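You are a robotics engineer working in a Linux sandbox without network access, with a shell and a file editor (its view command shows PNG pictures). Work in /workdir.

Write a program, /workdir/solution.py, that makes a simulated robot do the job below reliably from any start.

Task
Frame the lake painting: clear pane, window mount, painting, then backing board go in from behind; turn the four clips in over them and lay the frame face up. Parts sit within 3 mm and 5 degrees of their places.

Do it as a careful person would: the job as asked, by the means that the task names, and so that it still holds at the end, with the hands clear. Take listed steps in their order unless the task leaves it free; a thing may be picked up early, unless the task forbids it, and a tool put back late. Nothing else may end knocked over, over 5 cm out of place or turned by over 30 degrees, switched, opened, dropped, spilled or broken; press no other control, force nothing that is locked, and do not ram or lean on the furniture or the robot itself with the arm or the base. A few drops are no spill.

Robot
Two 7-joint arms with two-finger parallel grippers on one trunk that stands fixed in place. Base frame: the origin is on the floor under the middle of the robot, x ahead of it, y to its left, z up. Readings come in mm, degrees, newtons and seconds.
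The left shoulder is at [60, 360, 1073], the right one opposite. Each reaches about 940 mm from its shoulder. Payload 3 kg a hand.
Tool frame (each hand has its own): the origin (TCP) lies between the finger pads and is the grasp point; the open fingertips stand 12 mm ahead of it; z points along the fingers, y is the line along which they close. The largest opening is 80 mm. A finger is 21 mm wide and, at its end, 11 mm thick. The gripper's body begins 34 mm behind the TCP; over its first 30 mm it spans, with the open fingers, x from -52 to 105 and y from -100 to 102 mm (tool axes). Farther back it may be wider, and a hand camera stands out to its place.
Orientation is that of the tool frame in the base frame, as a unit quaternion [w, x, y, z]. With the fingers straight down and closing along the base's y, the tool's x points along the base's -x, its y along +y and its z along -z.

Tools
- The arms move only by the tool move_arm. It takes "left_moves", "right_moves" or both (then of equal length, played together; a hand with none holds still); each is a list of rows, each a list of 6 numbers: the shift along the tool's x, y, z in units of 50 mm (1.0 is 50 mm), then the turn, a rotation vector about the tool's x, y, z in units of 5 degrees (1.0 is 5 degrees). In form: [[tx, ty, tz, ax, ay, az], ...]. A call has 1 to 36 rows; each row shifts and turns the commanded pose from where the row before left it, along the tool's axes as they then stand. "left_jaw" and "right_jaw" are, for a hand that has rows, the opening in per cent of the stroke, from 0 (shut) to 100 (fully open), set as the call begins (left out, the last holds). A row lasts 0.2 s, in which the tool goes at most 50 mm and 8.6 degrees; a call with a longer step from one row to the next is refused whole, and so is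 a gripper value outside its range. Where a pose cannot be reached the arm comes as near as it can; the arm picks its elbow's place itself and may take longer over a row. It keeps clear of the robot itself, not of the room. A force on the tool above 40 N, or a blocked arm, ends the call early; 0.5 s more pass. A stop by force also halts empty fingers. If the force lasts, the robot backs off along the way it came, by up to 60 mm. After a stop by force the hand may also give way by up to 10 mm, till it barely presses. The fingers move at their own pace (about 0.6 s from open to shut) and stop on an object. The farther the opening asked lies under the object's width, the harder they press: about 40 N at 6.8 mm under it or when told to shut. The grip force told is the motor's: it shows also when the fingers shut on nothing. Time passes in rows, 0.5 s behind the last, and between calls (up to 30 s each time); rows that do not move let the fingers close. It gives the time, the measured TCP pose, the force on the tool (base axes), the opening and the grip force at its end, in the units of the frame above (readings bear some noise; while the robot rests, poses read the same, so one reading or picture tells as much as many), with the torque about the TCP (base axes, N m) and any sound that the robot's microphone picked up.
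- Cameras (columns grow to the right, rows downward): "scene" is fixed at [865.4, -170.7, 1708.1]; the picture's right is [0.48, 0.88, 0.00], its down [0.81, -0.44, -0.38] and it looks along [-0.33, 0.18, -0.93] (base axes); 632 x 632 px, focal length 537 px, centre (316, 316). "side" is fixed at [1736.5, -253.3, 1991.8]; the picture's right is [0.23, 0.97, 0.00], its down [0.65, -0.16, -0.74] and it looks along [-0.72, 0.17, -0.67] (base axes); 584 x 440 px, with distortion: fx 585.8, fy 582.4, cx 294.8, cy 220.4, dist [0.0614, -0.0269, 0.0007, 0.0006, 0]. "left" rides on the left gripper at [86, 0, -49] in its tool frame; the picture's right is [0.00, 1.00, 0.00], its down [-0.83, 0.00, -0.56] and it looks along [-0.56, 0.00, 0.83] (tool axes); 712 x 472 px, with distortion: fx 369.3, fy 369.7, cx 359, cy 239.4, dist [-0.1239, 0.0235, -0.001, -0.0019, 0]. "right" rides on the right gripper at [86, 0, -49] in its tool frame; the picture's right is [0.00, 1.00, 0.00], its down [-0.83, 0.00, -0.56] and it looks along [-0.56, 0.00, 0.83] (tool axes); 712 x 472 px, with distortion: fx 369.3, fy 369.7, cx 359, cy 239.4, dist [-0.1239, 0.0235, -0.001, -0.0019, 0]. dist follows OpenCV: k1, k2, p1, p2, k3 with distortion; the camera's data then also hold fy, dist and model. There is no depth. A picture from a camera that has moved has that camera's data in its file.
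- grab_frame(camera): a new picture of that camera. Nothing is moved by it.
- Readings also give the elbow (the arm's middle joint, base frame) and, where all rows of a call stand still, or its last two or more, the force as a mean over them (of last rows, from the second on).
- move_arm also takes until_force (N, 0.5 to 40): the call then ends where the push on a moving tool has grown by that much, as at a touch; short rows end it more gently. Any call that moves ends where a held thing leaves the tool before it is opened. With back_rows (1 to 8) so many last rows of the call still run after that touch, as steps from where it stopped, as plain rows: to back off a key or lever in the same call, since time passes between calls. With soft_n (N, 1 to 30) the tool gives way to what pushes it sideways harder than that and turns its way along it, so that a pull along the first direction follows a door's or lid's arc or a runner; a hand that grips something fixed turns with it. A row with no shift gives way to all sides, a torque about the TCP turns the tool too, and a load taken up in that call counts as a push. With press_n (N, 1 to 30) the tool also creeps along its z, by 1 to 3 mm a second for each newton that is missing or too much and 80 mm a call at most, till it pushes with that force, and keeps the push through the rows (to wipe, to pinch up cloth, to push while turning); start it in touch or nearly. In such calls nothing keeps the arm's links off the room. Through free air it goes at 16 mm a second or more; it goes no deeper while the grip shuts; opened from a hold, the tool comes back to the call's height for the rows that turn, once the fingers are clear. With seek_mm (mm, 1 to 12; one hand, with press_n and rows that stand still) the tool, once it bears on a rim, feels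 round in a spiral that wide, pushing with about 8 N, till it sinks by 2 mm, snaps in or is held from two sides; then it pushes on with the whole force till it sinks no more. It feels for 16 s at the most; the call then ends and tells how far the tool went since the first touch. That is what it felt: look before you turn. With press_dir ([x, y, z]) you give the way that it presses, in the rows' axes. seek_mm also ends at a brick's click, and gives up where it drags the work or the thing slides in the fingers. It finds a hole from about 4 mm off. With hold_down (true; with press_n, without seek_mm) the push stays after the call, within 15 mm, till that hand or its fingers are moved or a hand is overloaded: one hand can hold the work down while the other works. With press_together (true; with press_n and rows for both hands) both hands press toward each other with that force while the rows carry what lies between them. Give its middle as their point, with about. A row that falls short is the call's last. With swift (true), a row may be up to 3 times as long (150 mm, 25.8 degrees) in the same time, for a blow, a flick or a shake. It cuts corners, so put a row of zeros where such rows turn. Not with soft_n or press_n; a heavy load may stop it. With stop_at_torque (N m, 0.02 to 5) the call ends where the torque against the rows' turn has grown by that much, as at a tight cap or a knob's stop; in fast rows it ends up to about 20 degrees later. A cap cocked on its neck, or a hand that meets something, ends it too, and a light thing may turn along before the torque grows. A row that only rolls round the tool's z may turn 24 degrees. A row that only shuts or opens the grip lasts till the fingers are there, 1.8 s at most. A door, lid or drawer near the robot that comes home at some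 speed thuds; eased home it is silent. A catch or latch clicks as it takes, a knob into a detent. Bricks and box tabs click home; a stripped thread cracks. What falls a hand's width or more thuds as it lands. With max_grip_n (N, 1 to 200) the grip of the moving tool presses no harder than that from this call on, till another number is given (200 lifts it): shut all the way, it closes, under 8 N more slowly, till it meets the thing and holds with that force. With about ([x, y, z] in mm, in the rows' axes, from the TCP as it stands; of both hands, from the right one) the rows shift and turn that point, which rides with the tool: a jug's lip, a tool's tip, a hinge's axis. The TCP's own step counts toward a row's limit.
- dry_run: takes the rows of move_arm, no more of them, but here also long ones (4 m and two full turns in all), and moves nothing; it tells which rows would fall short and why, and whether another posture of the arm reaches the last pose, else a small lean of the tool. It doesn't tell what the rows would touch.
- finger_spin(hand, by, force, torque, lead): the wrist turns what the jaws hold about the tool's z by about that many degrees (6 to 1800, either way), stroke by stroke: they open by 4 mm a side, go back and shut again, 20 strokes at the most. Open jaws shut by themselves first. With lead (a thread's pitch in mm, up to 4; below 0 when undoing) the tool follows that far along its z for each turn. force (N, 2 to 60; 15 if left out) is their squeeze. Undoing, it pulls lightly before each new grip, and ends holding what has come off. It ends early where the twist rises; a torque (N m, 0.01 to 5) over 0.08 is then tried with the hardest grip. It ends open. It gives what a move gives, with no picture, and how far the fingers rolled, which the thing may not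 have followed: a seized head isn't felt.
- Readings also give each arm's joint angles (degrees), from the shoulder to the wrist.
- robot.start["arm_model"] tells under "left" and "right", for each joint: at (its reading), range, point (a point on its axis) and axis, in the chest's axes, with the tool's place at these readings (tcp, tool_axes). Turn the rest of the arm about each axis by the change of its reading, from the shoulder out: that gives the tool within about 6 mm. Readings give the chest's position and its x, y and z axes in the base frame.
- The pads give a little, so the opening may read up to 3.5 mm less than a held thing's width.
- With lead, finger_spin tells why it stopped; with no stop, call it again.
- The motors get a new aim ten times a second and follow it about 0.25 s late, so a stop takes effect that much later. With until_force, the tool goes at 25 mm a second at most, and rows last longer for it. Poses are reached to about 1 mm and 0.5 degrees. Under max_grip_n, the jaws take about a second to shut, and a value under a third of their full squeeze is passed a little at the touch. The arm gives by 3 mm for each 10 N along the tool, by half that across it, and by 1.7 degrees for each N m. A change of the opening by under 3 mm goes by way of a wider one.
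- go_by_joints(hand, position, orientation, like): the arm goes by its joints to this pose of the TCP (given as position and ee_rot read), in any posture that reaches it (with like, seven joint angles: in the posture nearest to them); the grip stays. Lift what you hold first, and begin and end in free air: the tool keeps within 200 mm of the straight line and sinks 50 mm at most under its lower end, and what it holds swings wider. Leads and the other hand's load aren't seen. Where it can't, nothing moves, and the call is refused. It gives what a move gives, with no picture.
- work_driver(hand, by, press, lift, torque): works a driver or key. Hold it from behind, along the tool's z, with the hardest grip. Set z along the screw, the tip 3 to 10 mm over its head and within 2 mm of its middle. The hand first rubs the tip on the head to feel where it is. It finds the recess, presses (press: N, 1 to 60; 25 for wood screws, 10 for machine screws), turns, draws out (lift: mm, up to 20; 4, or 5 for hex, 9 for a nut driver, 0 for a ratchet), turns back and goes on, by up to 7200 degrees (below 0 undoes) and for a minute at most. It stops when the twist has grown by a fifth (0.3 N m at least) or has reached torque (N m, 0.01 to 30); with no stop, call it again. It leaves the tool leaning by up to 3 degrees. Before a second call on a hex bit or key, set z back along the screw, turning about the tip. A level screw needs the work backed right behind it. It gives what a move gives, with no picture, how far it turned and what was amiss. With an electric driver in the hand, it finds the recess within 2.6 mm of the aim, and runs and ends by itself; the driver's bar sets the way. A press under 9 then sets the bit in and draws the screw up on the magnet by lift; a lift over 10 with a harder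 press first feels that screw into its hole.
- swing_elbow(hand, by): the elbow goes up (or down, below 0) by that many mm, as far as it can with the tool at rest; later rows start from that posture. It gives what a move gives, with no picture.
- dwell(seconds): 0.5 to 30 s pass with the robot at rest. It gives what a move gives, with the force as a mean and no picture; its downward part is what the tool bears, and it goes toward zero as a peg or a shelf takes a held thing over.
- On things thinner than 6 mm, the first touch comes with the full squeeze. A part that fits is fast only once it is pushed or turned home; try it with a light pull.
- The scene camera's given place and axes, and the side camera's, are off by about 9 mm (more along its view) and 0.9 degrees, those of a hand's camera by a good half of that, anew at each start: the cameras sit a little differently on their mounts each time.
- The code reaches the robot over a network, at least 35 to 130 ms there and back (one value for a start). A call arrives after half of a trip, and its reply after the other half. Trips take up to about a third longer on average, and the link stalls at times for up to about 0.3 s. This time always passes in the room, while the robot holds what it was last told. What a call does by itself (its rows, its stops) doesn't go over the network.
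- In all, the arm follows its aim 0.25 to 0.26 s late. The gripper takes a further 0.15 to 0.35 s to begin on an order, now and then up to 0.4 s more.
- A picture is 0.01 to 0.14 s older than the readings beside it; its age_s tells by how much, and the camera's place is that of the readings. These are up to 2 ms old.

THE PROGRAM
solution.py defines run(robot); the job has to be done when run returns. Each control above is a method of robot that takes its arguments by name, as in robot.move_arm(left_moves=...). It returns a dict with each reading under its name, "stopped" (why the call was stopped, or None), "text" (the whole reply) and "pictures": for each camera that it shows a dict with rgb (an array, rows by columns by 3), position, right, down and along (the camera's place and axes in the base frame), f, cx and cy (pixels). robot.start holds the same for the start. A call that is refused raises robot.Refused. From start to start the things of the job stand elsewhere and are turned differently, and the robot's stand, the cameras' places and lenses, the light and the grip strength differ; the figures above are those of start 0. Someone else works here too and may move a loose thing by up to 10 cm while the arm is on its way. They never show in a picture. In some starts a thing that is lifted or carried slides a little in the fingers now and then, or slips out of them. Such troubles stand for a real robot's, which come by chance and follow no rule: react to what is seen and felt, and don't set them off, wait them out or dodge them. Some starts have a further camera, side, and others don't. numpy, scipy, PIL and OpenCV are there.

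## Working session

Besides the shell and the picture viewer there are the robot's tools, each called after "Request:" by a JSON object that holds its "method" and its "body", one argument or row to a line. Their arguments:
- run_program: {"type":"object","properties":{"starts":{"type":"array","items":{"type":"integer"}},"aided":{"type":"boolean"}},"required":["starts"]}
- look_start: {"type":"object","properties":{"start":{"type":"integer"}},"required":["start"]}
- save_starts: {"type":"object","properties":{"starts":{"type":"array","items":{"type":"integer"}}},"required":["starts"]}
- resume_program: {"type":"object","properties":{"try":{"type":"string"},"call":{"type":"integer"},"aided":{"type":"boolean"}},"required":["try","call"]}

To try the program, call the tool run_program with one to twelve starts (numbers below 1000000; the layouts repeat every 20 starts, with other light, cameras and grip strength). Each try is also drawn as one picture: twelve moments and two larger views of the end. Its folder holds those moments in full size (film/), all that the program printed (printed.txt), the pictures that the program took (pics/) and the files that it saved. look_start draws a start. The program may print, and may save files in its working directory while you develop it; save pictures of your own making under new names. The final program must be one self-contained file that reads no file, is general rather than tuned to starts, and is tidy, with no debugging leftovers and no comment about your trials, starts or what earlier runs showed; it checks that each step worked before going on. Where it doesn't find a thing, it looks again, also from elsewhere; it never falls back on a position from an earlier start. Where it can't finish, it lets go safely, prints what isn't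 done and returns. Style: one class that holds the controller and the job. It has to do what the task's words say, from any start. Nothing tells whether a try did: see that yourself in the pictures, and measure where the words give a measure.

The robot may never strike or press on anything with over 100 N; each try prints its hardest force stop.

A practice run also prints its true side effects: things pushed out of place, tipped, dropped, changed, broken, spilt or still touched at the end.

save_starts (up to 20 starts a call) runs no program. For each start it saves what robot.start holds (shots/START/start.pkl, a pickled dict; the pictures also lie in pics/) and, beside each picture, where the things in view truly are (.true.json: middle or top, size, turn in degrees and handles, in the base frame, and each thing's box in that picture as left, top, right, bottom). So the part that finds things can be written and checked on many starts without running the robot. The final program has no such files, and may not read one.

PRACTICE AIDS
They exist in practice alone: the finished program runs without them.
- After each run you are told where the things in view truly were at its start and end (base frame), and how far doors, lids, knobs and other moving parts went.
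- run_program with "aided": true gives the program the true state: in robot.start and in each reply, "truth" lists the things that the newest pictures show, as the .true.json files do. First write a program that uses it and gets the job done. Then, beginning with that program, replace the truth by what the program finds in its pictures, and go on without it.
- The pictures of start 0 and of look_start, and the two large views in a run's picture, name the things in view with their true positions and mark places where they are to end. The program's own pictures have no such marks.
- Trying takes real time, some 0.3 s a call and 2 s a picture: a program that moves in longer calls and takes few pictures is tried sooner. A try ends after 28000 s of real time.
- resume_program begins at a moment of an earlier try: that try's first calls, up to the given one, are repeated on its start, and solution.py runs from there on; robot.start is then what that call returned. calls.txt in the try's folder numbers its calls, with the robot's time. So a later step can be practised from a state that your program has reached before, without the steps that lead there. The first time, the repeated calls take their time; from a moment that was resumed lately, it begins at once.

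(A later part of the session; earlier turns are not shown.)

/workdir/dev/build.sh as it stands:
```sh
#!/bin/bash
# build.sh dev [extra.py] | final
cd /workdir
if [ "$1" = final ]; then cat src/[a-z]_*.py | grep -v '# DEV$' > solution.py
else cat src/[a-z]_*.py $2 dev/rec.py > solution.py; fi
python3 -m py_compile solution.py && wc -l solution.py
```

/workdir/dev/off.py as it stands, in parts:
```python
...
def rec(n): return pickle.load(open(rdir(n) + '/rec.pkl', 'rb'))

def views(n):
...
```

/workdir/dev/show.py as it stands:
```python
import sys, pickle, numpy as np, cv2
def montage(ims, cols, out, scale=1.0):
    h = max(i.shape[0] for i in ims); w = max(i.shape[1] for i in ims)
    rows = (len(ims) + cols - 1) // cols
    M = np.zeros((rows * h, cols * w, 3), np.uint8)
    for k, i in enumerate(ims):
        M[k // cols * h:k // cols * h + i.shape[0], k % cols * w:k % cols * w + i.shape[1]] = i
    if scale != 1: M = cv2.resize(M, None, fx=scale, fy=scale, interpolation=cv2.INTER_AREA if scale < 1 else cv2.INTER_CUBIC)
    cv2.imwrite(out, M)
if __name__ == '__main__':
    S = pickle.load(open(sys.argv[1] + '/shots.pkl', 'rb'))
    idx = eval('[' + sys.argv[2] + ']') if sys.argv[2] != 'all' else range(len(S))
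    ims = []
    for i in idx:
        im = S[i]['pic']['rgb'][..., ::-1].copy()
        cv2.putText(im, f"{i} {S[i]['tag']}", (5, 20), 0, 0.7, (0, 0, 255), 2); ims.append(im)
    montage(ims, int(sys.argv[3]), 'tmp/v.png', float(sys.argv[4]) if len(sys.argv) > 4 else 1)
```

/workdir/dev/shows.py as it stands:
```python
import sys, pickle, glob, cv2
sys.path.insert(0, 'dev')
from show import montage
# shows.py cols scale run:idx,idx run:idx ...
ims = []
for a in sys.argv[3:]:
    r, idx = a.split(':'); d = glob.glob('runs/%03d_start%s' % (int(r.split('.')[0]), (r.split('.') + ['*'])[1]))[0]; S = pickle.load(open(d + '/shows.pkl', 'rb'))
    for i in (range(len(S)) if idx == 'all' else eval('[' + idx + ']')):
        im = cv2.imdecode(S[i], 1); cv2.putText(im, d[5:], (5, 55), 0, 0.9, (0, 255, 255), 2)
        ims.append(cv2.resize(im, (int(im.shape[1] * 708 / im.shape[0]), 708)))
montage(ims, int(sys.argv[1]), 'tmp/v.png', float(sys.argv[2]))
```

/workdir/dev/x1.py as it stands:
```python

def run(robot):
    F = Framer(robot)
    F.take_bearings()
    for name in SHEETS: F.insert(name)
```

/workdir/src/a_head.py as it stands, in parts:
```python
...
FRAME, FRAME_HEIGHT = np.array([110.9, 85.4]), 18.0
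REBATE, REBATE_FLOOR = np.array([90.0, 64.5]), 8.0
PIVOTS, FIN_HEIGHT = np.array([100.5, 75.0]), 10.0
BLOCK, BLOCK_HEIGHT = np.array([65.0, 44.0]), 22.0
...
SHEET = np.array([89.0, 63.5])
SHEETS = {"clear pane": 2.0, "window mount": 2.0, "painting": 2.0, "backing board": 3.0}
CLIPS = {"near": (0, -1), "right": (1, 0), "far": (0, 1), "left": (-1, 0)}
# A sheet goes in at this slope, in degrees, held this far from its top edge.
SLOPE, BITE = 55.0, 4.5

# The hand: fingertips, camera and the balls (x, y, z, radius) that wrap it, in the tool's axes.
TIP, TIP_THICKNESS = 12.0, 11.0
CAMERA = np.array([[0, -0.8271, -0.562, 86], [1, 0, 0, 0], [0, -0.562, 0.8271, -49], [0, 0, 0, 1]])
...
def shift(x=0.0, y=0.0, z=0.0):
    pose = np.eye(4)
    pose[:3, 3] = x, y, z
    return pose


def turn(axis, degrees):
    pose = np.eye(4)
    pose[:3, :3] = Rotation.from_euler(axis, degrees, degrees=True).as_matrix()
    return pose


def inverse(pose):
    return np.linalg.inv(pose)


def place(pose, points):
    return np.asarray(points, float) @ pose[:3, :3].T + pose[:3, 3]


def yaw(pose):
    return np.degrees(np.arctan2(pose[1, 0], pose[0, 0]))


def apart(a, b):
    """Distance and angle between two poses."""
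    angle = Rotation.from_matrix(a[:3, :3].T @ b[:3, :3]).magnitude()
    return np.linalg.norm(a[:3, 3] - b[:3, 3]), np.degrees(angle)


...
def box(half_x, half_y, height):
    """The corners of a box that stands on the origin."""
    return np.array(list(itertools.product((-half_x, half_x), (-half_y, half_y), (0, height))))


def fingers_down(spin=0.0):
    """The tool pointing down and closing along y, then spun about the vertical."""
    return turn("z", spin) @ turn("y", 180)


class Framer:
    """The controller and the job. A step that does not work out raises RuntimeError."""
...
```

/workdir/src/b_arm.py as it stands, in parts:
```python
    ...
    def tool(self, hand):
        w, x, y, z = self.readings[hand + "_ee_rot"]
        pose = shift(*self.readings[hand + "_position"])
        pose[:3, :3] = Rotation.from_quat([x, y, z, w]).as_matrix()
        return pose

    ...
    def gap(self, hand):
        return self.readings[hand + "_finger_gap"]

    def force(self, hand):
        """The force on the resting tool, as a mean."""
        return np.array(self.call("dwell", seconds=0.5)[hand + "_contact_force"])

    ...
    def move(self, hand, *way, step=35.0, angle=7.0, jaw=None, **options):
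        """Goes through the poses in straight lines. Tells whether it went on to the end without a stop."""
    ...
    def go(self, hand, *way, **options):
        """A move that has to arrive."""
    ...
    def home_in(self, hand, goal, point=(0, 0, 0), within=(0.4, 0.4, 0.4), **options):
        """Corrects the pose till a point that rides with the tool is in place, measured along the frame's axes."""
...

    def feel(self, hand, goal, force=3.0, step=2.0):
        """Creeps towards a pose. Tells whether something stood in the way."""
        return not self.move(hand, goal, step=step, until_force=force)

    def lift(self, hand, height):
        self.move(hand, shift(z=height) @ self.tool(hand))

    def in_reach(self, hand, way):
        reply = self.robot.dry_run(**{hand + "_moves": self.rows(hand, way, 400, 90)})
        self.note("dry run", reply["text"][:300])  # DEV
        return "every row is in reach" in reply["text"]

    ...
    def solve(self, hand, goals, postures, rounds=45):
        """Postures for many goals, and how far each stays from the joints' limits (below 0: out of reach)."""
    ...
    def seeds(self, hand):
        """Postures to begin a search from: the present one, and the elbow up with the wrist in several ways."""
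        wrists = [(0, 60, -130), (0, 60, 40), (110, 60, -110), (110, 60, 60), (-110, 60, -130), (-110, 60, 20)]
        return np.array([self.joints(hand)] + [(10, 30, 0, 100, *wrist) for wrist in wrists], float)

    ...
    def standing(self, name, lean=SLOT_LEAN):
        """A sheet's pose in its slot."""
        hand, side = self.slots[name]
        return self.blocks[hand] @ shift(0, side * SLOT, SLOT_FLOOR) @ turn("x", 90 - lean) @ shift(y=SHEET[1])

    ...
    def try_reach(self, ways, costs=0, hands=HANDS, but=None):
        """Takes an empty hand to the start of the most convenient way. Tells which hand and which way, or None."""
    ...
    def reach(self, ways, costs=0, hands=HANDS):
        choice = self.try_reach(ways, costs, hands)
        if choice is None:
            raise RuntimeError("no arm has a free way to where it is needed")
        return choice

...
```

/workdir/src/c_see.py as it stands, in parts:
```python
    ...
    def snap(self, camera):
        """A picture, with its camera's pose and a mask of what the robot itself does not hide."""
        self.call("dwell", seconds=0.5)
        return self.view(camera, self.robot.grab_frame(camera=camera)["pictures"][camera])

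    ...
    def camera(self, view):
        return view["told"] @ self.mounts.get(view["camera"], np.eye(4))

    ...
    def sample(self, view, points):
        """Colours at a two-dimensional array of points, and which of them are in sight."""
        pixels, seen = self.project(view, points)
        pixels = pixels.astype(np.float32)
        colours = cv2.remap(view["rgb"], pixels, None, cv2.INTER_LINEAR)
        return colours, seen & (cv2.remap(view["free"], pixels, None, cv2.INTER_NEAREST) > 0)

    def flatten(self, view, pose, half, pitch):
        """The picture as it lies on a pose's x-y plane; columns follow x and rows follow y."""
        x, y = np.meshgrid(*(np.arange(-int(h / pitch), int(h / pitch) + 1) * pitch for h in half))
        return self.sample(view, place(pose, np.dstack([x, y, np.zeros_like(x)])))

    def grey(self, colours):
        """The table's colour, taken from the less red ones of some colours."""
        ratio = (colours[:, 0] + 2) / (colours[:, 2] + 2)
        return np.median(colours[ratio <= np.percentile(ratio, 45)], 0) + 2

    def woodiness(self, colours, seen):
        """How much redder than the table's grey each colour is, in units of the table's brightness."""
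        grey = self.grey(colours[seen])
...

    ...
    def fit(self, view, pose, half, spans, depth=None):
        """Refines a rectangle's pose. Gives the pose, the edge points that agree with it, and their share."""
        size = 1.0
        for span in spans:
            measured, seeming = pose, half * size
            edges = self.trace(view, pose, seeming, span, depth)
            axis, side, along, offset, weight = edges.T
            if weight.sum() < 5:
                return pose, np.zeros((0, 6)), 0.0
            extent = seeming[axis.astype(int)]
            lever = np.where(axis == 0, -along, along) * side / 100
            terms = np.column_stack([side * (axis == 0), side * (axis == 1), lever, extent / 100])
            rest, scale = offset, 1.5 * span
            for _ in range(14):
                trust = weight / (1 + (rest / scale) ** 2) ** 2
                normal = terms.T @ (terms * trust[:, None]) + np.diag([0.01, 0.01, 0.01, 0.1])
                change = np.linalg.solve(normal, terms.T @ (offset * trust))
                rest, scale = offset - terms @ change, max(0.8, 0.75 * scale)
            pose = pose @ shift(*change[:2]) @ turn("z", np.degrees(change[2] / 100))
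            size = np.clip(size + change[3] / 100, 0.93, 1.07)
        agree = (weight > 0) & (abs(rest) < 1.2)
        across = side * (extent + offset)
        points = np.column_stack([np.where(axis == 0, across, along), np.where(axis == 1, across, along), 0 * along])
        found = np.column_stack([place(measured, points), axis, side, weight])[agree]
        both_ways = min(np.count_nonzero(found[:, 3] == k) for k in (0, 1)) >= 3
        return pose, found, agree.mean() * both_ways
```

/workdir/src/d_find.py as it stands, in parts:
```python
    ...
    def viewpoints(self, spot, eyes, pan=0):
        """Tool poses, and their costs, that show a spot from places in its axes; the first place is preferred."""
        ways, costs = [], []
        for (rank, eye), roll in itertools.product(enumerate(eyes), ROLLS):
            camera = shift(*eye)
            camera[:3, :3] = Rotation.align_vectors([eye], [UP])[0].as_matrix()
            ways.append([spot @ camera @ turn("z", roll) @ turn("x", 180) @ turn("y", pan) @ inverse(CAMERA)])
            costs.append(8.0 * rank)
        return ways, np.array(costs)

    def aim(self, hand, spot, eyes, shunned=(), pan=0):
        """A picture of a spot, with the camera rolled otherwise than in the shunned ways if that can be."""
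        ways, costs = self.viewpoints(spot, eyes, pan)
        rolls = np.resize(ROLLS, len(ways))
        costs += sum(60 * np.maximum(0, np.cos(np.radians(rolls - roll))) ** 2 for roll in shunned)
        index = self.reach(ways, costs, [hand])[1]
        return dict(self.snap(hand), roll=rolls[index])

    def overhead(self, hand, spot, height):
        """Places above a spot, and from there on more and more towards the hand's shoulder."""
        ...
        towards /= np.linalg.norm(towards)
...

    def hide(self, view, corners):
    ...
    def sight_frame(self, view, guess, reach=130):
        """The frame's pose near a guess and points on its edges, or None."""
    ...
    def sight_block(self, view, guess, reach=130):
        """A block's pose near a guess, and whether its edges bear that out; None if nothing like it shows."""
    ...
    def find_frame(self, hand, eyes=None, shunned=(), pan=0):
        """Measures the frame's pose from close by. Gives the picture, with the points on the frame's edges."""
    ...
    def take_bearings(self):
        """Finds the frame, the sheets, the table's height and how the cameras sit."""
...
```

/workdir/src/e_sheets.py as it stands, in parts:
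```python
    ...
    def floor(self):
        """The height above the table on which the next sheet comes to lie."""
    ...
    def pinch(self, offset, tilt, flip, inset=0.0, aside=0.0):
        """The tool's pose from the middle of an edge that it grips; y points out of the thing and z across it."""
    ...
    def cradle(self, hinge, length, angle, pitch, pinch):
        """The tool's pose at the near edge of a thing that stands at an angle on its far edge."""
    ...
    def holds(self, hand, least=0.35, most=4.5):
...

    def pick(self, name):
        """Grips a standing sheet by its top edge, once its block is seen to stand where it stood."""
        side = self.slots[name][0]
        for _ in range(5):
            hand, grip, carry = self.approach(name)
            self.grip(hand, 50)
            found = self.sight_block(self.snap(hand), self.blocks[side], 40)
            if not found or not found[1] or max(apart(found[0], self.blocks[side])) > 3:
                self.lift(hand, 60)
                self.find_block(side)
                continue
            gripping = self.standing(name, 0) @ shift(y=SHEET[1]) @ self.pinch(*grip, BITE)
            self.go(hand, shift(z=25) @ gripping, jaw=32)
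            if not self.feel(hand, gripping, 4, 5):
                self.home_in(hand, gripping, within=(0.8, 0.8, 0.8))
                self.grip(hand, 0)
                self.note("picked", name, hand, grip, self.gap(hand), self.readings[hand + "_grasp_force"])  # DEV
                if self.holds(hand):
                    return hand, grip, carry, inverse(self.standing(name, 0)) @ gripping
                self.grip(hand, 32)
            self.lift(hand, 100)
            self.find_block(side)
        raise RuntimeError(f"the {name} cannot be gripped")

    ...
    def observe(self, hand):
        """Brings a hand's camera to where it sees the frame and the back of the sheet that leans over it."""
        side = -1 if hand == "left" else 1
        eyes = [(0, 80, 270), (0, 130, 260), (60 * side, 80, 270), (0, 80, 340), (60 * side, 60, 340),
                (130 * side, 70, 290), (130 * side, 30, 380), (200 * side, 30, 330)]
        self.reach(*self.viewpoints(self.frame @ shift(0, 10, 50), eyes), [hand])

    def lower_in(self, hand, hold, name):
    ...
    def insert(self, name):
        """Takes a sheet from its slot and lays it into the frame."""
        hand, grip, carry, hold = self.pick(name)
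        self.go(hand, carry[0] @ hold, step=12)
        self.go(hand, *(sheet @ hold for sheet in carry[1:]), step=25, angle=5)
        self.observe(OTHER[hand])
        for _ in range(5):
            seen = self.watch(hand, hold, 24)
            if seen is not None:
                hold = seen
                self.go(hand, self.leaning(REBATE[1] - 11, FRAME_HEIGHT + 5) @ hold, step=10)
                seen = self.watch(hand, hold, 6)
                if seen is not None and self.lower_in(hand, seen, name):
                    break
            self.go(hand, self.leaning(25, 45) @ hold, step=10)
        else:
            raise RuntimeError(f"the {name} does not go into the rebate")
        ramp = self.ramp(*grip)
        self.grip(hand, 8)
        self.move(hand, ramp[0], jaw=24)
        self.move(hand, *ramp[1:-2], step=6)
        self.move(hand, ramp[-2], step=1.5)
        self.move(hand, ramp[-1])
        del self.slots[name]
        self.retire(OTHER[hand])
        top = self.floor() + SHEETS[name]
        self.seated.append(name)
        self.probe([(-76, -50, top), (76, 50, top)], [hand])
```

```bash
cd /workdir; grep -v "reach\|frame left\|frame right" runs/011*/notes.txt | cut -c1-190 | head -90
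```

```text
[4 t=6] frame scene [ 550.79 -118.15  778.  ] -46.77 46 0.85 #0
[26 t=42] adjust left [-1.31  3.26 -9.47  0.11 -0.6  -0.12 -1.22 -2.48 -0.76  0.02  0.15] [ 565.   -118.07  759.24] -46.06 [0.13 0.26]
[26 t=42] adjust left [-1.23  3.27 -9.44  0.11 -0.61 -0.12  0.01 -0.01 -0.03  0.01  0.16] [ 565.01 -118.08  759.21] -46.05 [0.12 0.26]
[46 t=67] adjust right [ 1.89  4.82 -3.16 -0.16  0.07 -0.31 -2.54 -5.3   1.01  0.38  0.1 ] [ 565.36 -118.25  760.22] -46.04 [0.12 0.26]
[46 t=67] adjust right [ 1.91  4.81 -3.15 -0.16  0.07 -0.3   0.01 -0.   -0.07 -0.    0.13] [ 565.36 -118.26  760.15] -46.05 [0.15 0.21]
[50 t=72] block right [ 742.54 -253.19  782.15] -12.37 0.58 22 0.73 #11
[53 t=75] block right [ 746.   -257.29  782.15] -12.19 0.62 30 1.00 #12
[56 t=79] front right #13
[56 t=79] likeness right -1 [1.53 1.39 1.1 ] [0.98 0.69 0.39] 1.00 0.00 0.00
[56 t=79] likeness right 1 [0.88 0.62 0.34] [0.85 0.6  0.34] 0.00 0.00 1.00
[60 t=84] block left [391.35  52.18 782.15] -30.17 0.59 30 1.00 #14
[63 t=87] block left [391.33  52.43 782.15] -30.19 0.64 30 1.00 #15
[66 t=90] front left #16
[66 t=90] likeness left -1 [1.18 1.15 0.9 ] [0.94 0.88 0.73] 0.51 0.00 0.00
[66 t=90] likeness left 1 [1.66 1.54 1.37] [0.96 1.15 1.26] 1.00 0.68 0.00
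[66 t=90] slots {'clear pane': ('left', -1), 'window mount': ('right', -1), 'painting': ('left', 1), 'backing board': ('right', 1)}
[72]    stop move_arm: stopped in row 14 (right hand): the force on the tool changed by as much as was asked; the commanded pose now 
[72 t=103] probe right 0 0.15 [-0.5, 0.3, 0.1]
[74 t=105] adjust left [-1.28  3.47 -9.29  0.13 -0.61 -0.08 -0.1  -0.06 -0.01 -0.06 -0.2 ] [ 564.89 -118.06  760.29] -46.11 [0.17 0.35]
[74 t=105] adjust right [ 1.91  4.85 -3.23 -0.16  0.07 -0.3  -0.01 -0.02 -0.    0.01  0.11] [ 565.34 -118.28  760.3 ] -46.04 [0.13 0.22]
[81 t=115] block left [419.9   58.56 782.3 ] -120.31 0.38 17 0.57 #17
[85 t=120] block left [391.43  52.25 782.3 ] -30.30 0.60 30 1.00 #18
[93 t=129] block left [419.7   57.79 782.3 ] -120.22 0.39 16 0.57 #19
[97 t=133] block left [391.3   52.24 782.3 ] -30.20 0.68 30 1.00 #20
[104 t=142] block left [419.68  58.1  782.3 ] -120.21 0.38 17 0.57 #21
[108 t=147] block left [391.5   52.28 782.3 ] -30.23 0.63 30 1.00 #22
[116 t=158] block left [419.95  57.87 782.3 ] -120.18 0.39 16 0.57 #23
[120 t=162] block left [391.2   52.27 782.3 ] -30.24 0.68 30 1.00 #24
[127 t=172] block left [419.79  57.93 782.3 ] -120.31 0.39 16 0.57 #25
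[131 t=176] block left [391.42  52.22 782.3 ] -30.24 0.67 30 1.00 #26
Traceback (most recent call last):
  File "solution.py", line 981, in run
    _run(_Rec(robot))
    ~~~~^^^^^^^^^^^^^
  File "solution.py", line 924, in run
    for name in SHEETS: F.insert(name)
                        ~~~~~~~~^^^^^^
  File "solution.py", line 893, in insert
    hand, grip, carry, hold = self.pick(name)
                              ~~~~~~~~~^^^^^^
  File "solution.py", line 854, in pick
    raise RuntimeError(f"the {name} cannot be gripped")
RuntimeError: the clear pane cannot be gripped
```

```bash
cd /workdir; python3 dev/shows.py 2 0.8 11:17,2
```

```text
(no output)
```

View /workdir/tmp/v.png

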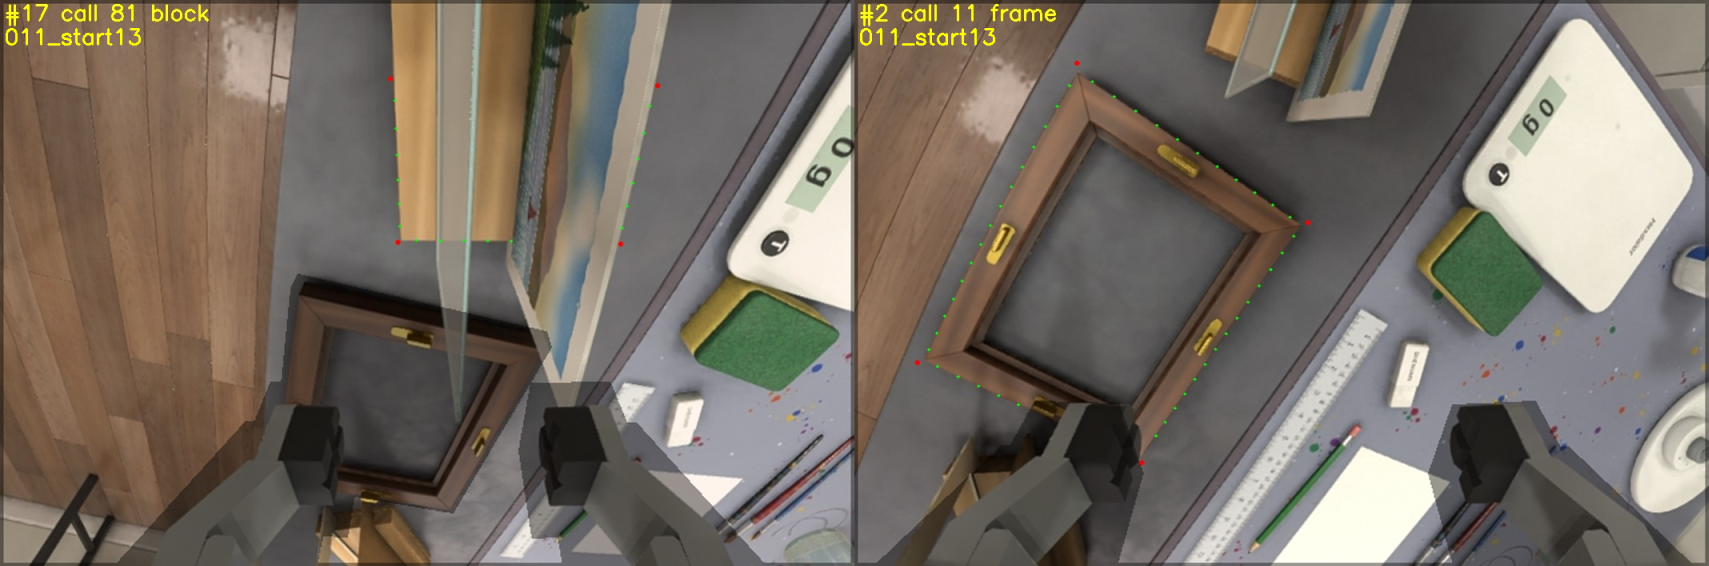

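```bash
cd /workdir; python3 - <<'E'
p='src/e_sheets.py'; s=open(p).read()
s=s.replace('''            found = self.sight_block(self.snap(hand), self.blocks[side], 40)
            if not found or not found[1] or max(apart(found[0], self.blocks[side])) > 3:
''','''            if not self.still_stands(self.snap(hand), side):
''')
s=s.replace('''    def pick(self, name):''','''    def still_stands(self, view, side):
        """Whether a block's edges show where they are expected."""
        for name in self.slots:
            if name != "clear pane":
                self.hide(view, place(self.standing(name) @ shift(z=-2), box(*SHEET + 2, 4)))
        top = self.blocks[side] @ shift(z=BLOCK_HEIGHT)
        fitted, edges, share = self.fit(view, top, BLOCK, (4, 2.5), BLOCK_HEIGHT)
        self.note("stands", apart(fitted, top), len(edges), share, show=(view, fitted, BLOCK, edges))  # DEV
        return share > 0.6 and max(apart(fitted, top)) < 3

    def pick(self, name):''')
open(p,'w').write(s)
p='src/c_see.py'; s=open(p).read()
s=s.replace("for k in (0, 1)) >= 3","for k in (0, 1)) >= 2")
open(p,'w').write(s)
E
dev/build.sh dev dev/x1.py
```

```text
997 solution.py
```

Request:
{"method": "run_program", "body": {
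  "starts": [13],
  "aided": true
}}

```text
start 13: the program ran to its end; ended at 382 s after 251 calls; force stops 0; side effects: none; picture: runs/012_start13/film.png
truly, at the start (base frame, mm): 
truly, at the end (base frame, mm): picture frame middle [567.0, -116.0, 769.0], turned -46.0 degrees; clear pane middle [568.0, -116.0, 769.0], turned -46.0 degrees; window mount middle [568.0, -115.0, 771.0], turned -46.0 degrees; lake painting middle [567.0, -115.0, 773.0], turned -46.0 degrees; backing board middle [567.0, -115.0, 776.0], turned -46.0 degrees; right frame clip middle [640.0, -185.0, 782.0], turned to 0.0 degrees (shut 0.0, open 90.0); front frame clip middle [619.0, -61.0, 782.0], turned to 0.0 degrees (shut 0.0, open 90.0); back frame clip middle [516.0, -171.0, 782.0], turned to 0.0 degrees (shut 0.0, open 90.0); steel ruler middle [757.0, -35.0, 761.0], turned -43.0 degrees; slotted block middle [746.0, -257.0, 771.0], turned -12.0 degrees; left frame clip middle [495.0, -47.0, 782.0], turned to 0.0 degrees (shut 0.0, open 90.0); pencil middle [803.0, -18.0, 763.0], turned -48.0 degrees; eraser middle [704.0, 96.0, 766.0], turned -20.0 degrees; watercolour paper sheet middle [880.0, 32.0, 760.0]; water mister trigger middle [701.0, 497.0, 940.0], turned to -0.0 degrees (shut 0.0, open 20.0); sponge middle [622.0, 165.0, 776.0]
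truly, parts that move: back frame clip turns from 0 (shut) to 90 (open) degrees: 0 at the start, 0 to 0 on the way, 0 at the end; left frame clip turns from 0 (shut) to 90 (open) degrees: 0 at the start, 0 to 0 on the way, 0 at the end; front frame clip turns from 0 (shut) to 90 (open) degrees: 0 at the start, 0 to 0 on the way, 0 at the end; right frame clip turns from 0 (shut) to 90 (open) degrees: 0 at the start, 0 to 0 on the way, 0 at the end; water mister trigger turns from 0 (shut) to 20 (open) degrees: -0 at the start, -0 to -0 on the way, -0 at the end; kitchen scale tare button slides from 0 (shut) to 2 (open) mm: -0 at the start, -0 to -0 on the way, -0 at the end
```

```bash
cd /workdir; grep -v "reach" runs/012*/notes.txt | cut -c1-170 | tail -n +30 | head -90
```

```text
[73 t=103] adjust right [ 2.    4.9  -3.44 -0.13  0.07 -0.32  0.01 -0.01  0.   -0.01  0.19] [ 565.42 -118.24  760.1 ] -46.04 [0.1  0.29]
[80 t=113] stands (np.float64(0.7077742762783825), np.float64(0.051897437237030705)) 12 1.00 #17
[85 t=119] picked clear pane left (34, 0, 180) 1.00 23.30
[93 t=134] frame right [ 564.97 -117.91  778.1 ] -46.05 24 1.00 #18
[93 t=134] sheet [0.17 0.02] -0.25 0.63 25 1.00 #19
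[96 t=137] frame right [ 564.89 -117.91  778.1 ] -46.10 23 1.00 #20
[96 t=137] sheet [-0.23 -0.28] -0.05 0.69 25 0.89 #21
[113]    stop move_arm: stopped in row 14 (left hand): the force on the tool changed by as much as was asked; the commanded pose now l
[113 t=166] probe left 4 0.16 [-0.3, -0.1, 0.4]
[116]    stop move_arm: stopped in row 14 (left hand): the force on the tool changed by as much as was asked; the commanded pose now l
[116 t=172] probe left 4 2.66 [0.3, -0.1, 0.0]
[125 t=185] stands (np.float64(0.35094071133629867), np.float64(0.09885094469641055)) 9 1.00 #22
[128 t=190] picked window mount right (34, 0, 180) 1.40 22.80
[134 t=201] frame left [ 565.41 -118.1   778.1 ] -46.44 13 1.00 #23
[134 t=201] sheet [-0.44  0.4 ] -0.02 0.90 38 1.00 #24
[137 t=204] frame left [ 565.45 -118.04  778.1 ] -46.47 11 1.00 #25
[137 t=204] sheet [0.23 0.16] -0.04 0.81 30 1.00 #26
[156]    stop move_arm: stopped in row 14 (right hand): the force on the tool changed by as much as was asked; the commanded pose now 
[156 t=235] probe right 3 0.16 [0.3, 0.1, 0.0]
[159]    stop move_arm: stopped in row 14 (right hand): the force on the tool changed by as much as was asked; the commanded pose now 
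[159 t=242] probe right 3 0.46 [-0.6, -0.3, 0.3]
[169 t=254] stands (np.float64(0.6818863227031536), np.float64(0.01863074435471164)) 12 1.00 #27
[172 t=259] picked painting left (34, 0, 180) 1.40 22.50
[179 t=271] frame right [ 566.15 -117.97  778.1 ] -46.27 21 1.00 #28
[179 t=271] sheet [0.03 0.17] -0.14 0.66 24 0.96 #29
[182 t=274] frame right [ 566.07 -117.62  778.1 ] -46.43 25 1.00 #30
[182 t=274] sheet [0.32 0.16] 0.38 0.59 25 1.00 #31
[204]    stop move_arm: stopped in row 14 (left hand): the force on the tool changed by as much as was asked; the commanded pose now l
[204 t=307] probe left 4 -0.14 [-0.3, -0.4, 0.5]
[207]    stop move_arm: stopped in row 16 (left hand): the force on the tool changed by as much as was asked; the commanded pose now l
[207 t=313] probe left 4 -0.14 [0.5, 0.4, 1.9]
[217 t=328] stands (np.float64(0.17553200025308238), np.float64(0.11948149929385975)) 12 1.00 #32
[220 t=331] picked backing board right (34, 0, 180) 2.40 22.90
[226 t=342] frame left [ 565.91 -117.01  778.1 ] -46.16 14 1.00 #33
[226 t=342] sheet [-1.18  0.08] 0.07 0.78 37 0.95 #34
[229 t=345] frame left [ 565.97 -116.98  778.1 ] -46.17 11 1.00 #35
[229 t=345] sheet [0.45 0.22] -0.20 0.71 25 0.86 #36
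[246]    stop move_arm: stopped in row 14 (right hand): the force on the tool changed by as much as was asked; the commanded pose now 
[246 t=374] probe right 0 0.80 [-0.2, 0.0, -0.2]
[249]    stop move_arm: stopped in row 13 (right hand): the force on the tool changed by as much as was asked; the commanded pose now 
[249 t=380] probe right 0 0.90 [0.4, -0.5, 0.1]
```

```bash
cd /workdir
python3 dev/shows.py 3 0.6 12:19,21,23,24,26,31,34,35,36
```

```text
(no output)
```

View /workdir/tmp/v.png

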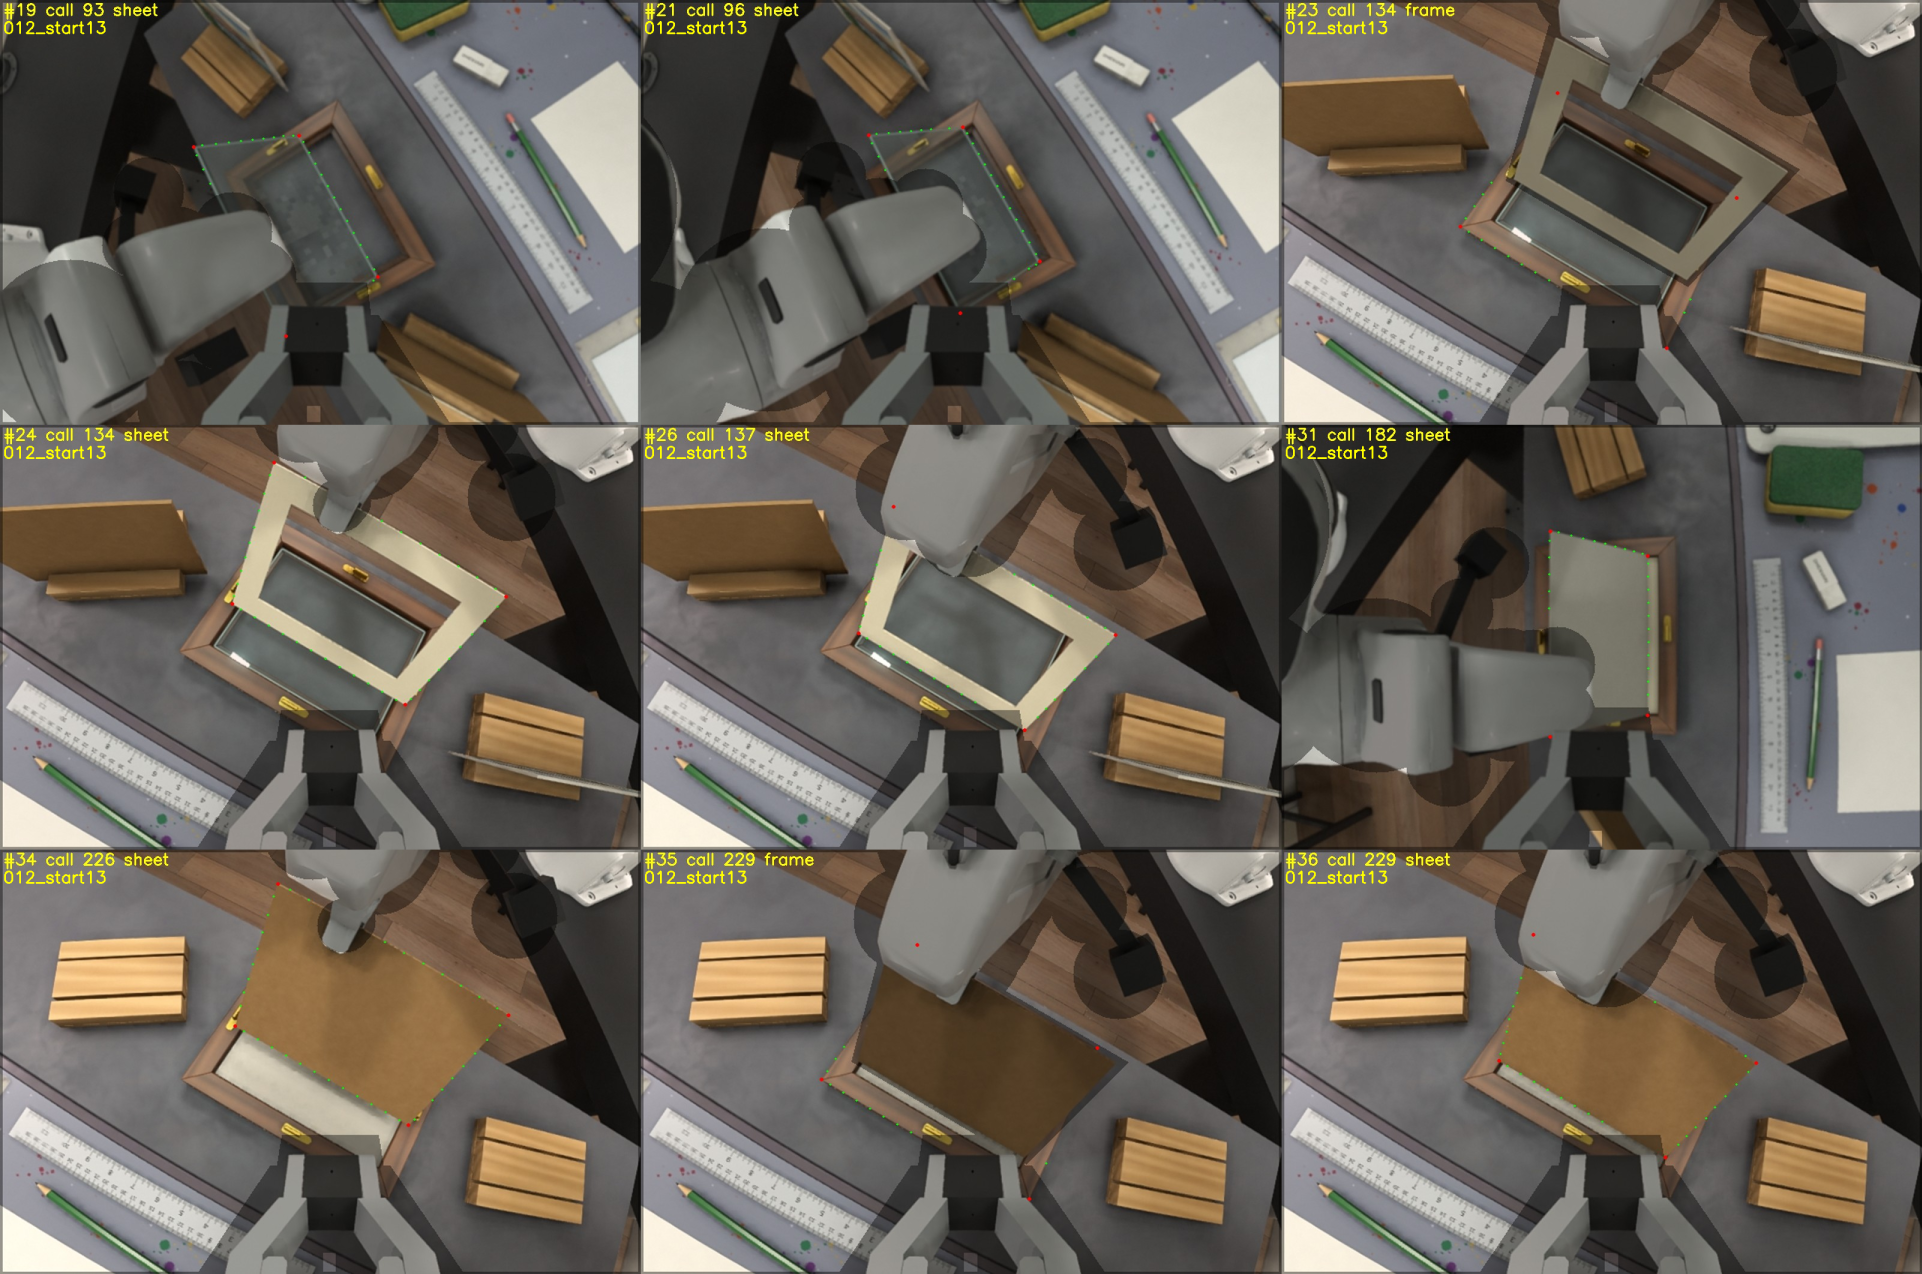

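```bash
cd /workdir; cat > src/f_clips.py <<'E'
    # ---- The clips ----

    def clip(self, name, angle=0.0):
        """A clip's pose on its pivot, x along its tongue, when that is an angle short of pointing inwards."""
        x, y = CLIPS[name]
        return self.frame @ shift(*PIVOTS * (x, y), FRAME_HEIGHT) @ turn("z", np.degrees(np.arctan2(-y, -x)) - angle)

    def clip_angle(self, view, name):
        """How far a clip still has to turn, by where its brass tongue shows; None if it does not show."""
        angles = np.arange(-180, 180, 1.0)
        spots = [(x, y, 1) for y in (-2.5, -1, 1, 2.5, -7, -5.5, 5.5, 7) for x in np.arange(10, 15.1)]
        colours, seen = self.sample(view, np.array([place(self.clip(name, angle), spots) for angle in angles]))
        brass = (colours @ (-1, 2, -1)) / (colours.sum(-1) + 20)
        contrast = gaussian_filter1d(brass[:, :24].mean(1) - brass[:, 24:].mean(1), 4, mode="wrap") * seen.all(1)
        self.note("clip", name, angles[contrast.argmax()], float(contrast.max()), seen.mean())  # DEV
        return angles[contrast.argmax()] if contrast.max() > 0.03 and seen.mean() > 0.95 else None

    def read_clips(self, hand):
        """Measures the frame's pose and the angles of its clips."""
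        angles, rolls = {}, []
        for _ in range(4):
            view = self.find_frame(hand, shunned=rolls)
            rolls.append(view["roll"])
            for name in CLIPS:
                if angles.get(name) is None:
                    angles[name] = self.clip_angle(view, name)
            if None not in angles.values():
                return angles
        raise RuntimeError("not all the clips can be seen")

    def lead_clip(self, poses):
        """Grips a clip by its fin and leads it through some poses. Gives the hand, or None if none can."""
        grips = list(itertools.product((0, 180), (0, -12, 12, -24, 24), (0, -5, 5)))
        ways = []
        for flip, tilt, lean in grips:
            stance = fingers_down(flip) @ turn("yx", (tilt, lean))
            tip = place(stance, box(10.5, TIP_THICKNESS + 8, TIP))[:, 2].min()
            way = [pose @ shift(z=3.2 - tip) @ stance for pose in poses]
            ways.append([shift(z=45) @ way[0], *way, shift(z=45) @ way[-1]])
        choice = self.try_reach(ways, [1.5 * abs(tilt) + 5 * abs(lean) for _, tilt, lean in grips])
        if choice is None:
            return None
        hand, way = choice[0], ways[choice[1]]
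        self.go(hand, shift(z=12) @ way[1], jaw=17)
        if not self.feel(hand, way[1], 4, 3):
            self.home_in(hand, way[1], within=(0.5, 0.5, 0.6))
            self.grip(hand, 0, max_grip_n=14)
            self.note("fin", hand, grips[choice[1]], self.gap(hand))  # DEV
            if self.holds(hand, 1.5, 6):
                self.move(hand, *way[2:-1], step=10, angle=6)
            self.grip(hand, 13, max_grip_n=200)
        self.lift(hand, 45)
        return hand

    def turn_clips(self):
        """Turns the clips in one by one, until all four are seen to point inwards."""
        hand = "left"
        for _ in range(10):
            angles = {name: angle for name, angle in self.read_clips(hand).items() if abs(angle) > 7}
            if not angles:
                self.clips_turned = True
                return
            for name, angle in angles.items():
                used = self.lead_clip([self.clip(name, angle * k) for k in np.linspace(1, 0, 5)])
                if used:
                    break
            else:
                used = self.pull_to_edge(hand)
            hand = used
        raise RuntimeError("the clips do not all turn in")

E
cat > src/g_flip.py <<'E'
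    # ---- Turning the frame over ----

    def find_edge(self, hand):
        """Finds the table's near edge as the line where its grey gives way to the wooden floor."""
        rolls = []
        for _ in range(3):
            spot = self.frame @ shift(y=-80)
            view = self.aim(hand, spot, [np.add(eye, (0, 50, 0)) for eye in self.overhead(hand, spot, 380)], rolls)
            rolls.append(view["roll"])
            self.hide(view, place(self.frame, box(*FRAME + 3, FRAME_HEIGHT)))
            for block in self.blocks.values():
                self.hide(view, place(block, box(*BLOCK + 3, BLOCK_HEIGHT)))
            best = (0.0, None)
            for angle in np.arange(-30, 30.1, 0.5):
                area = self.frame @ turn("z", angle) @ shift(y=-150)
                colours, seen = self.flatten(view, area, (180, 150), 1.5)
                wood = cv2.blur(self.woodiness(colours, seen), (5, 1))
                steps = np.clip(wood[:-4] - wood[4:], 0, 0.25) * (seen[:-4] & seen[4:] & (wood[4:] < 0.15))
                scores = gaussian_filter1d(steps.mean(1), 1.5) / 0.25
                if scores.max() > best[0]:
                    best = (scores.max(), area @ shift(y=1.5 * (scores.argmax() + 2) - 150))
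            self.note("edge", best[0], (inverse(self.frame) @ best[1])[1, 3], yaw(best[1]), show=(view, best[1], (180, 0), np.zeros((0, 3))))  # DEV
            if best[0] > 0.2:
                self.edge = best[1]
                return
        raise RuntimeError("the table's edge cannot be seen")

    def overhang(self):
        """How far the middle of the frame's near side stands out over the table's edge."""
        return -place(inverse(self.edge) @ self.frame, (0, -FRAME[1], 0))[1]

    def pull_to_edge(self, hand):
        """Draws the frame by its near clip till it stands out over the table's edge. Gives the hand that did it."""
        if self.edge is None:
            self.find_edge(hand)
        fin = self.clip("near", self.read_clips(hand)["near"])
        pull = shift(*self.frame[:3, 1] * (self.overhang() - OVERHANG))
        hand = self.lead_clip([fin, pull @ fin])
        if hand is None:
            raise RuntimeError("no hand can draw the frame to the table's edge")
        self.frame = pull @ self.frame
        return hand

    def flip_way(self, offset, flip, pitch, spin, depth):
        """The legs of the way that scoops the frame up, spins it while it hangs and lets it down face up.

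        Beside them, the frame's pose when it lies again, under its middle.
        """
        length, half = 2 * FRAME[1], FRAME_HEIGHT / 2
        hinge = self.frame @ shift(y=FRAME[1])
        scoop = [self.cradle(hinge, length, 0, pitch, self.pinch(offset, 0, flip, inset, 28)) for inset in (-45, 5.5)]
        scoop += [self.cradle(hinge, length, pitch * k, pitch, self.pinch(offset, 0, flip, 5.5, 25 + (half - 25) * k))
                  for k in np.linspace(0, 1, 6)]
        grip = self.pinch(offset, 0, flip, 5.5, half)
        rear = [self.cradle(hinge, length, angle, angle, grip) for angle in np.linspace(pitch, 62, 6)]

        lying = self.frame @ shift(y=self.overhang() + 42)
        lying = lying @ turn("z", yaw(inverse(lying) @ self.edge))
        axis = lying @ shift(y=depth - 42 - FRAME[1])
        hang = [axis @ turn("z", spin * k) @ self.cradle(shift(0, -half, 35), length, 90, 90, grip)
                for k in np.linspace(0, 1, 13)]

        toe = PIVOTS[1] + 8
        hinge, span, flip = lying @ shift(y=toe), toe + FRAME[1], 180 - flip
        def on_toe(angle, pitch, inset, aside):
            raised = turn("x", -angle) @ shift(z=FIN_HEIGHT) @ turn("x", angle)
            return self.cradle(hinge @ raised, span, angle, pitch, self.pinch(-offset, 0, flip, inset, aside))
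        land = [on_toe(angle, angle, 5.5, half) for angle in np.linspace(58, pitch, 6)]
        end = max(40, pitch)
        leave = [on_toe(pitch + (1.3 - pitch) * k, pitch + (end - pitch) * k, 5.5 - 13.5 * k ** 2, 18)
                 for k in np.linspace(0, 1, 9)]
        leave += [shift(*lying[:3, :3] @ step) @ leave[-1] for step in ((0, -10, 1), (0, -30, 60))]
        return scoop, rear, [shift(z=30) @ rear[-1], *hang, shift(z=22) @ land[0]], land, leave, lying

    def flip(self):
        """Turns the frame over once."""
        options = list(itertools.product((-20, 20), (0, 180), (30, 42), (-180, 180), (140, 80)))
        plans = [self.flip_way(*option) for option in options]
        ways = [[*scoop[:2], scoop[-1], rear[-1], *swing[1::3], land[0], land[-1], leave[-3], leave[-1]]
                for scoop, rear, swing, land, leave, _ in plans]
        hand, index = self.reach(ways, [pitch - depth / 6 for _, _, pitch, _, depth in options])
        scoop, rear, swing, land, leave, lying = plans[index]
        self.note("flip", hand, options[index], self.overhang())  # DEV
        self.grip(hand, 50)
        self.home_in(hand, scoop[0], within=(1, 1, 1))
        top = self.frame @ shift(z=FRAME_HEIGHT); view = self.snap(hand); f, e, s = self.fit(view, top, FRAME, (4, 2.5), FRAME_HEIGHT); self.note("check", apart(f, top), s, show=(view, f, FRAME, e))  # DEV
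        if self.feel(hand, scoop[1], 4, 5):
            self.move(hand, scoop[0])
            return hand
        self.home_in(hand, scoop[1], within=(1, 0.6, 1))
        self.go(hand, *scoop[2:], step=8)
        self.grip(hand, 0)
        self.note("frame gripped", self.gap(hand), self.readings[hand + "_grasp_force"], self.readings[hand + "_contact_force"])  # DEV
        if not self.holds(hand, FRAME_HEIGHT - 4, FRAME_HEIGHT + 2):
            self.grip(hand, 50)
            self.move(hand, *scoop[::-1], step=8)
            return hand
        self.go(hand, *rear, step=12, angle=4)
        self.go(hand, *swing, step=20, angle=6)
        self.note("swung", self.gap(hand), self.force(hand), self.readings[hand + "_torque"]); self.snap("side")  # DEV
        self.feel(hand, shift(z=-12) @ land[0], 2, 2)
        lower = shift(z=self.tool(hand)[2, 3] - land[0][2, 3])
        self.note("landed", lower[2, 3])  # DEV
        self.go(hand, *land, step=12, angle=4)
        self.note("down", self.gap(hand), self.force(hand), self.readings[hand + "_torque"]); self.snap("side")  # DEV
        self.grip(hand, 24)
        self.move(hand, leave[0], jaw=36)
        self.snap("side")  # DEV
        self.move(hand, *leave[1:-2], step=6)
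        self.snap("side")  # DEV
        self.move(hand, leave[-2], step=2)
        self.move(hand, leave[-1])
        self.frame = lying
        return hand

    def shows_painting(self, view):
        """Whether the painting's blue sky shows in the frame's window."""
        around, seen = self.flatten(view, self.frame, (FRAME[0] + 40, FRAME[1] + 40), 4)
        window, inside = self.flatten(view, self.frame @ shift(z=FRAME_HEIGHT), (60, 38), 2)
        window = window[inside] / self.grey(around[seen])
        self.note("blue", np.mean(window[:, 2] > 1.08 * window[:, 0]), np.mean(window[:, 0] > 1.8 * window[:, 2]))  # DEV
        return np.mean(window[:, 2] > 1.08 * window[:, 0]) > 0.08

    def turn_over(self):
        """Lays the frame face up, and looks whether it does lie so."""
        hand = "left"
        if self.edge is None:
            self.find_edge(hand)
        for _ in range(8):
            if self.shows_painting(self.find_frame(hand)):
                self.face_up = True
                return
            hand = self.flip() if abs(self.overhang() - OVERHANG) < 5 else self.pull_to_edge(hand)
        raise RuntimeError("the frame does not come to lie face up")

E
python3 - <<'E'
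p='src/a_head.py'; s=open(p).read()
s=s.replace("REBATE_FLOOR = np.array([90.0, 64.5]), 8.0","REBATE_FLOOR = np.array([90.0, 64.5]), 8.4")
s=s.replace('''SLOPE, BITE = 55.0, 4.5
''','''SLOPE, BITE = 55.0, 4.5
# To be taken up, the frame stands out this far over the table's edge.
OVERHANG = 27.0
''')
open(p,'w').write(s)
p='src/e_sheets.py'; s=open(p).read()
s=s.replace("[(-76, -50, top), (76, 50, top)]","[(-68, -42, top), (68, 42, top)]")
s=s.replace('''        self.reach(*self.viewpoints(self.frame @ shift(0, 10, 50), eyes), [hand])
''','''        self.reach(*self.viewpoints(self.frame @ shift(0, 15, 40), eyes), [hand])
        self.open_wide(hand)
''')
open(p,'w').write(s)
p='src/d_find.py'; s=open(p).read()
s=s.replace('''        index = self.reach(ways, costs, [hand])[1]
        return dict''','''        index = self.reach(ways, costs, [hand])[1]
        self.open_wide(hand)
        return dict''')
s=s.replace('''turn("x", 180) @ turn("y", pan) @ inverse(CAMERA)''','''turn("x", 176) @ turn("y", pan) @ inverse(CAMERA)''')
open(p,'w').write(s)
p='src/b_arm.py'; s=open(p).read()
s=s.replace('''    def feel(''','''    def open_wide(self, hand):
        """Gets the fingers out of the camera's way."""
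        if self.gap(hand) < 75:
            self.grip(hand, 80)

    def feel(''')
s=s.replace('''        self.note("dry run", reply["text"][:300])  # DEV
''','''        self.note("dry run", reply["text"][:300]) if "every row is in reach" not in reply["text"] else None  # DEV
''')
open(p,'w').write(s)
E
cat > dev/x1.py <<'E'

def run(robot):
    F = Framer(robot)
    F.take_bearings()
    for name in SHEETS: F.insert(name)
    F.turn_clips()
    F.turn_over()
E
cat > tmp/t3.py <<'E'
exec(open('dev/off.py').read())
F,V=views(12); F.frame=shift(565.2,-118.2,760)@turn('z',-46.05)
F.mounts['left']=shift(-1.28,3.47,-9.29)@turn('xyz',(.13,-.61,-.08))
for v in V[1:6]:
    F.frame=F.sight_frame(v,F.frame)[0]
    for c in CLIPS: F.clip_angle(v,c)
F.blocks={'left':shift(391.2,52,760)@turn('z',-30.1),'right':shift(746.1,-257,760)@turn('z',-12.2)}
F.aim=lambda *a: dict(V[1],roll=0)
t=time.time();F.find_edge('left');print(time.time()-t)
p=place(inverse(F.camera(V[1])@turn('x',4)),F.camera(V[1])[:3,3]+F.camera(V[1])[:3,2]*100); print('target in tilted cam (176)', place(inverse(turn('x',176)),(0,0,-100)))
L={'0':(672.6,24.6,-45,-45,136),'1':(781,1.5,-92.3,-90,140),'13':(565.2,-118.2,-46.05,-45,-(inverse(F.frame)@F.edge)[1,3]),'16':(518,42,-88,-90,108),'2':(547,-94,-45,-45,160),'7':(566,22,-37,-45,170)}
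F.seated=list(SHEETS); F.blocks={}
for h,y in(('left',521),('right',-521)):
    q,_=F.solve(h,[shift(459,y,1130)@fingers_down()],F.seeds(h)[1]); F.readings[h+'_joint angles']=q[0]
F.retire=lambda h:None; F.travel=lambda h,p,q:print(q.round()) or True; F.in_reach=lambda *a:True
def stop(*a,**k): raise KeyError
F.grip=stop
for n,(x,y,a,ea,d) in L.items():
    F.frame=shift(x,y,760)@turn('z',a); F.edge=F.frame@turn('z',ea-a)@shift(y=-d); F.frame=F.frame@shift(y=F.overhang()-27)
    t=time.time()
    try: F.flip()
    except KeyError: print(n,'ok',time.time()-t)
    except RuntimeError as e: print(n,e)
E
python3 tmp/t3.py
```

```text
frame left [ 564.9  -118.06  778.  ] -46.12 53 0.98
clip near 89.0 0.132531942266489 1.0
clip right 88.0 0.12202672096440834 1.0
clip far 90.0 0.12745337059487882 1.0
clip left 89.0 0.12525700282816443 1.0
frame left [ 564.96 -117.8   778.  ] -46.1 46 1.0
clip near 88.0 0.1408724543555286 1.0
clip right -56.0 0.016249869100513112 0.5603587962962963
clip far 89.0 0.13944266949502834 1.0
clip left 88.0 0.14514976801480964 1.0
frame left [ 564.8  -117.84  778.  ] -46.12 40 0.98
clip near 89.0 0.122195617195934 1.0
clip right 89.0 0.15652220792610305 1.0
clip far 89.0 0.129561924933807 1.0
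clip left 88.0 0.10008340955555077 1.0
frame left [ 564.96 -118.18  778.  ] -46.12 41 0.95
clip near 77.0 0.045715490711887824 0.9298032407407407
clip right 91.0 0.10035597819169859 1.0
clip far 90.0 0.12271464601303532 1.0
clip left 89.0 0.14753204703937586 1.0
frame left [ 564.58 -118.24  778.  ] -46.09 48 1.0
clip near -8.0 0.0021164787682934074 0.40642361111111114
clip right 88.0 0.12849570260954757 1.0
clip far 89.0 0.14822340016139549 1.0
clip left 86.0 0.0901028889594633 1.0
edge 0.80989003 -104.98400799142107 -45.08877442541764
0.8992936611175537
target in tilted cam (176) [ 0.   -6.98 99.76]
reach 32 []
0 no arm has a free way to where it is needed
reach 32 []
1 no arm has a free way to where it is needed
reach 32 []
13 no arm has a free way to where it is needed
reach 32 []
16 no arm has a free way to where it is needed
reach 32 []
2 no arm has a free way to where it is needed
reach 32 []
7 no arm has a free way to where it is needed
```

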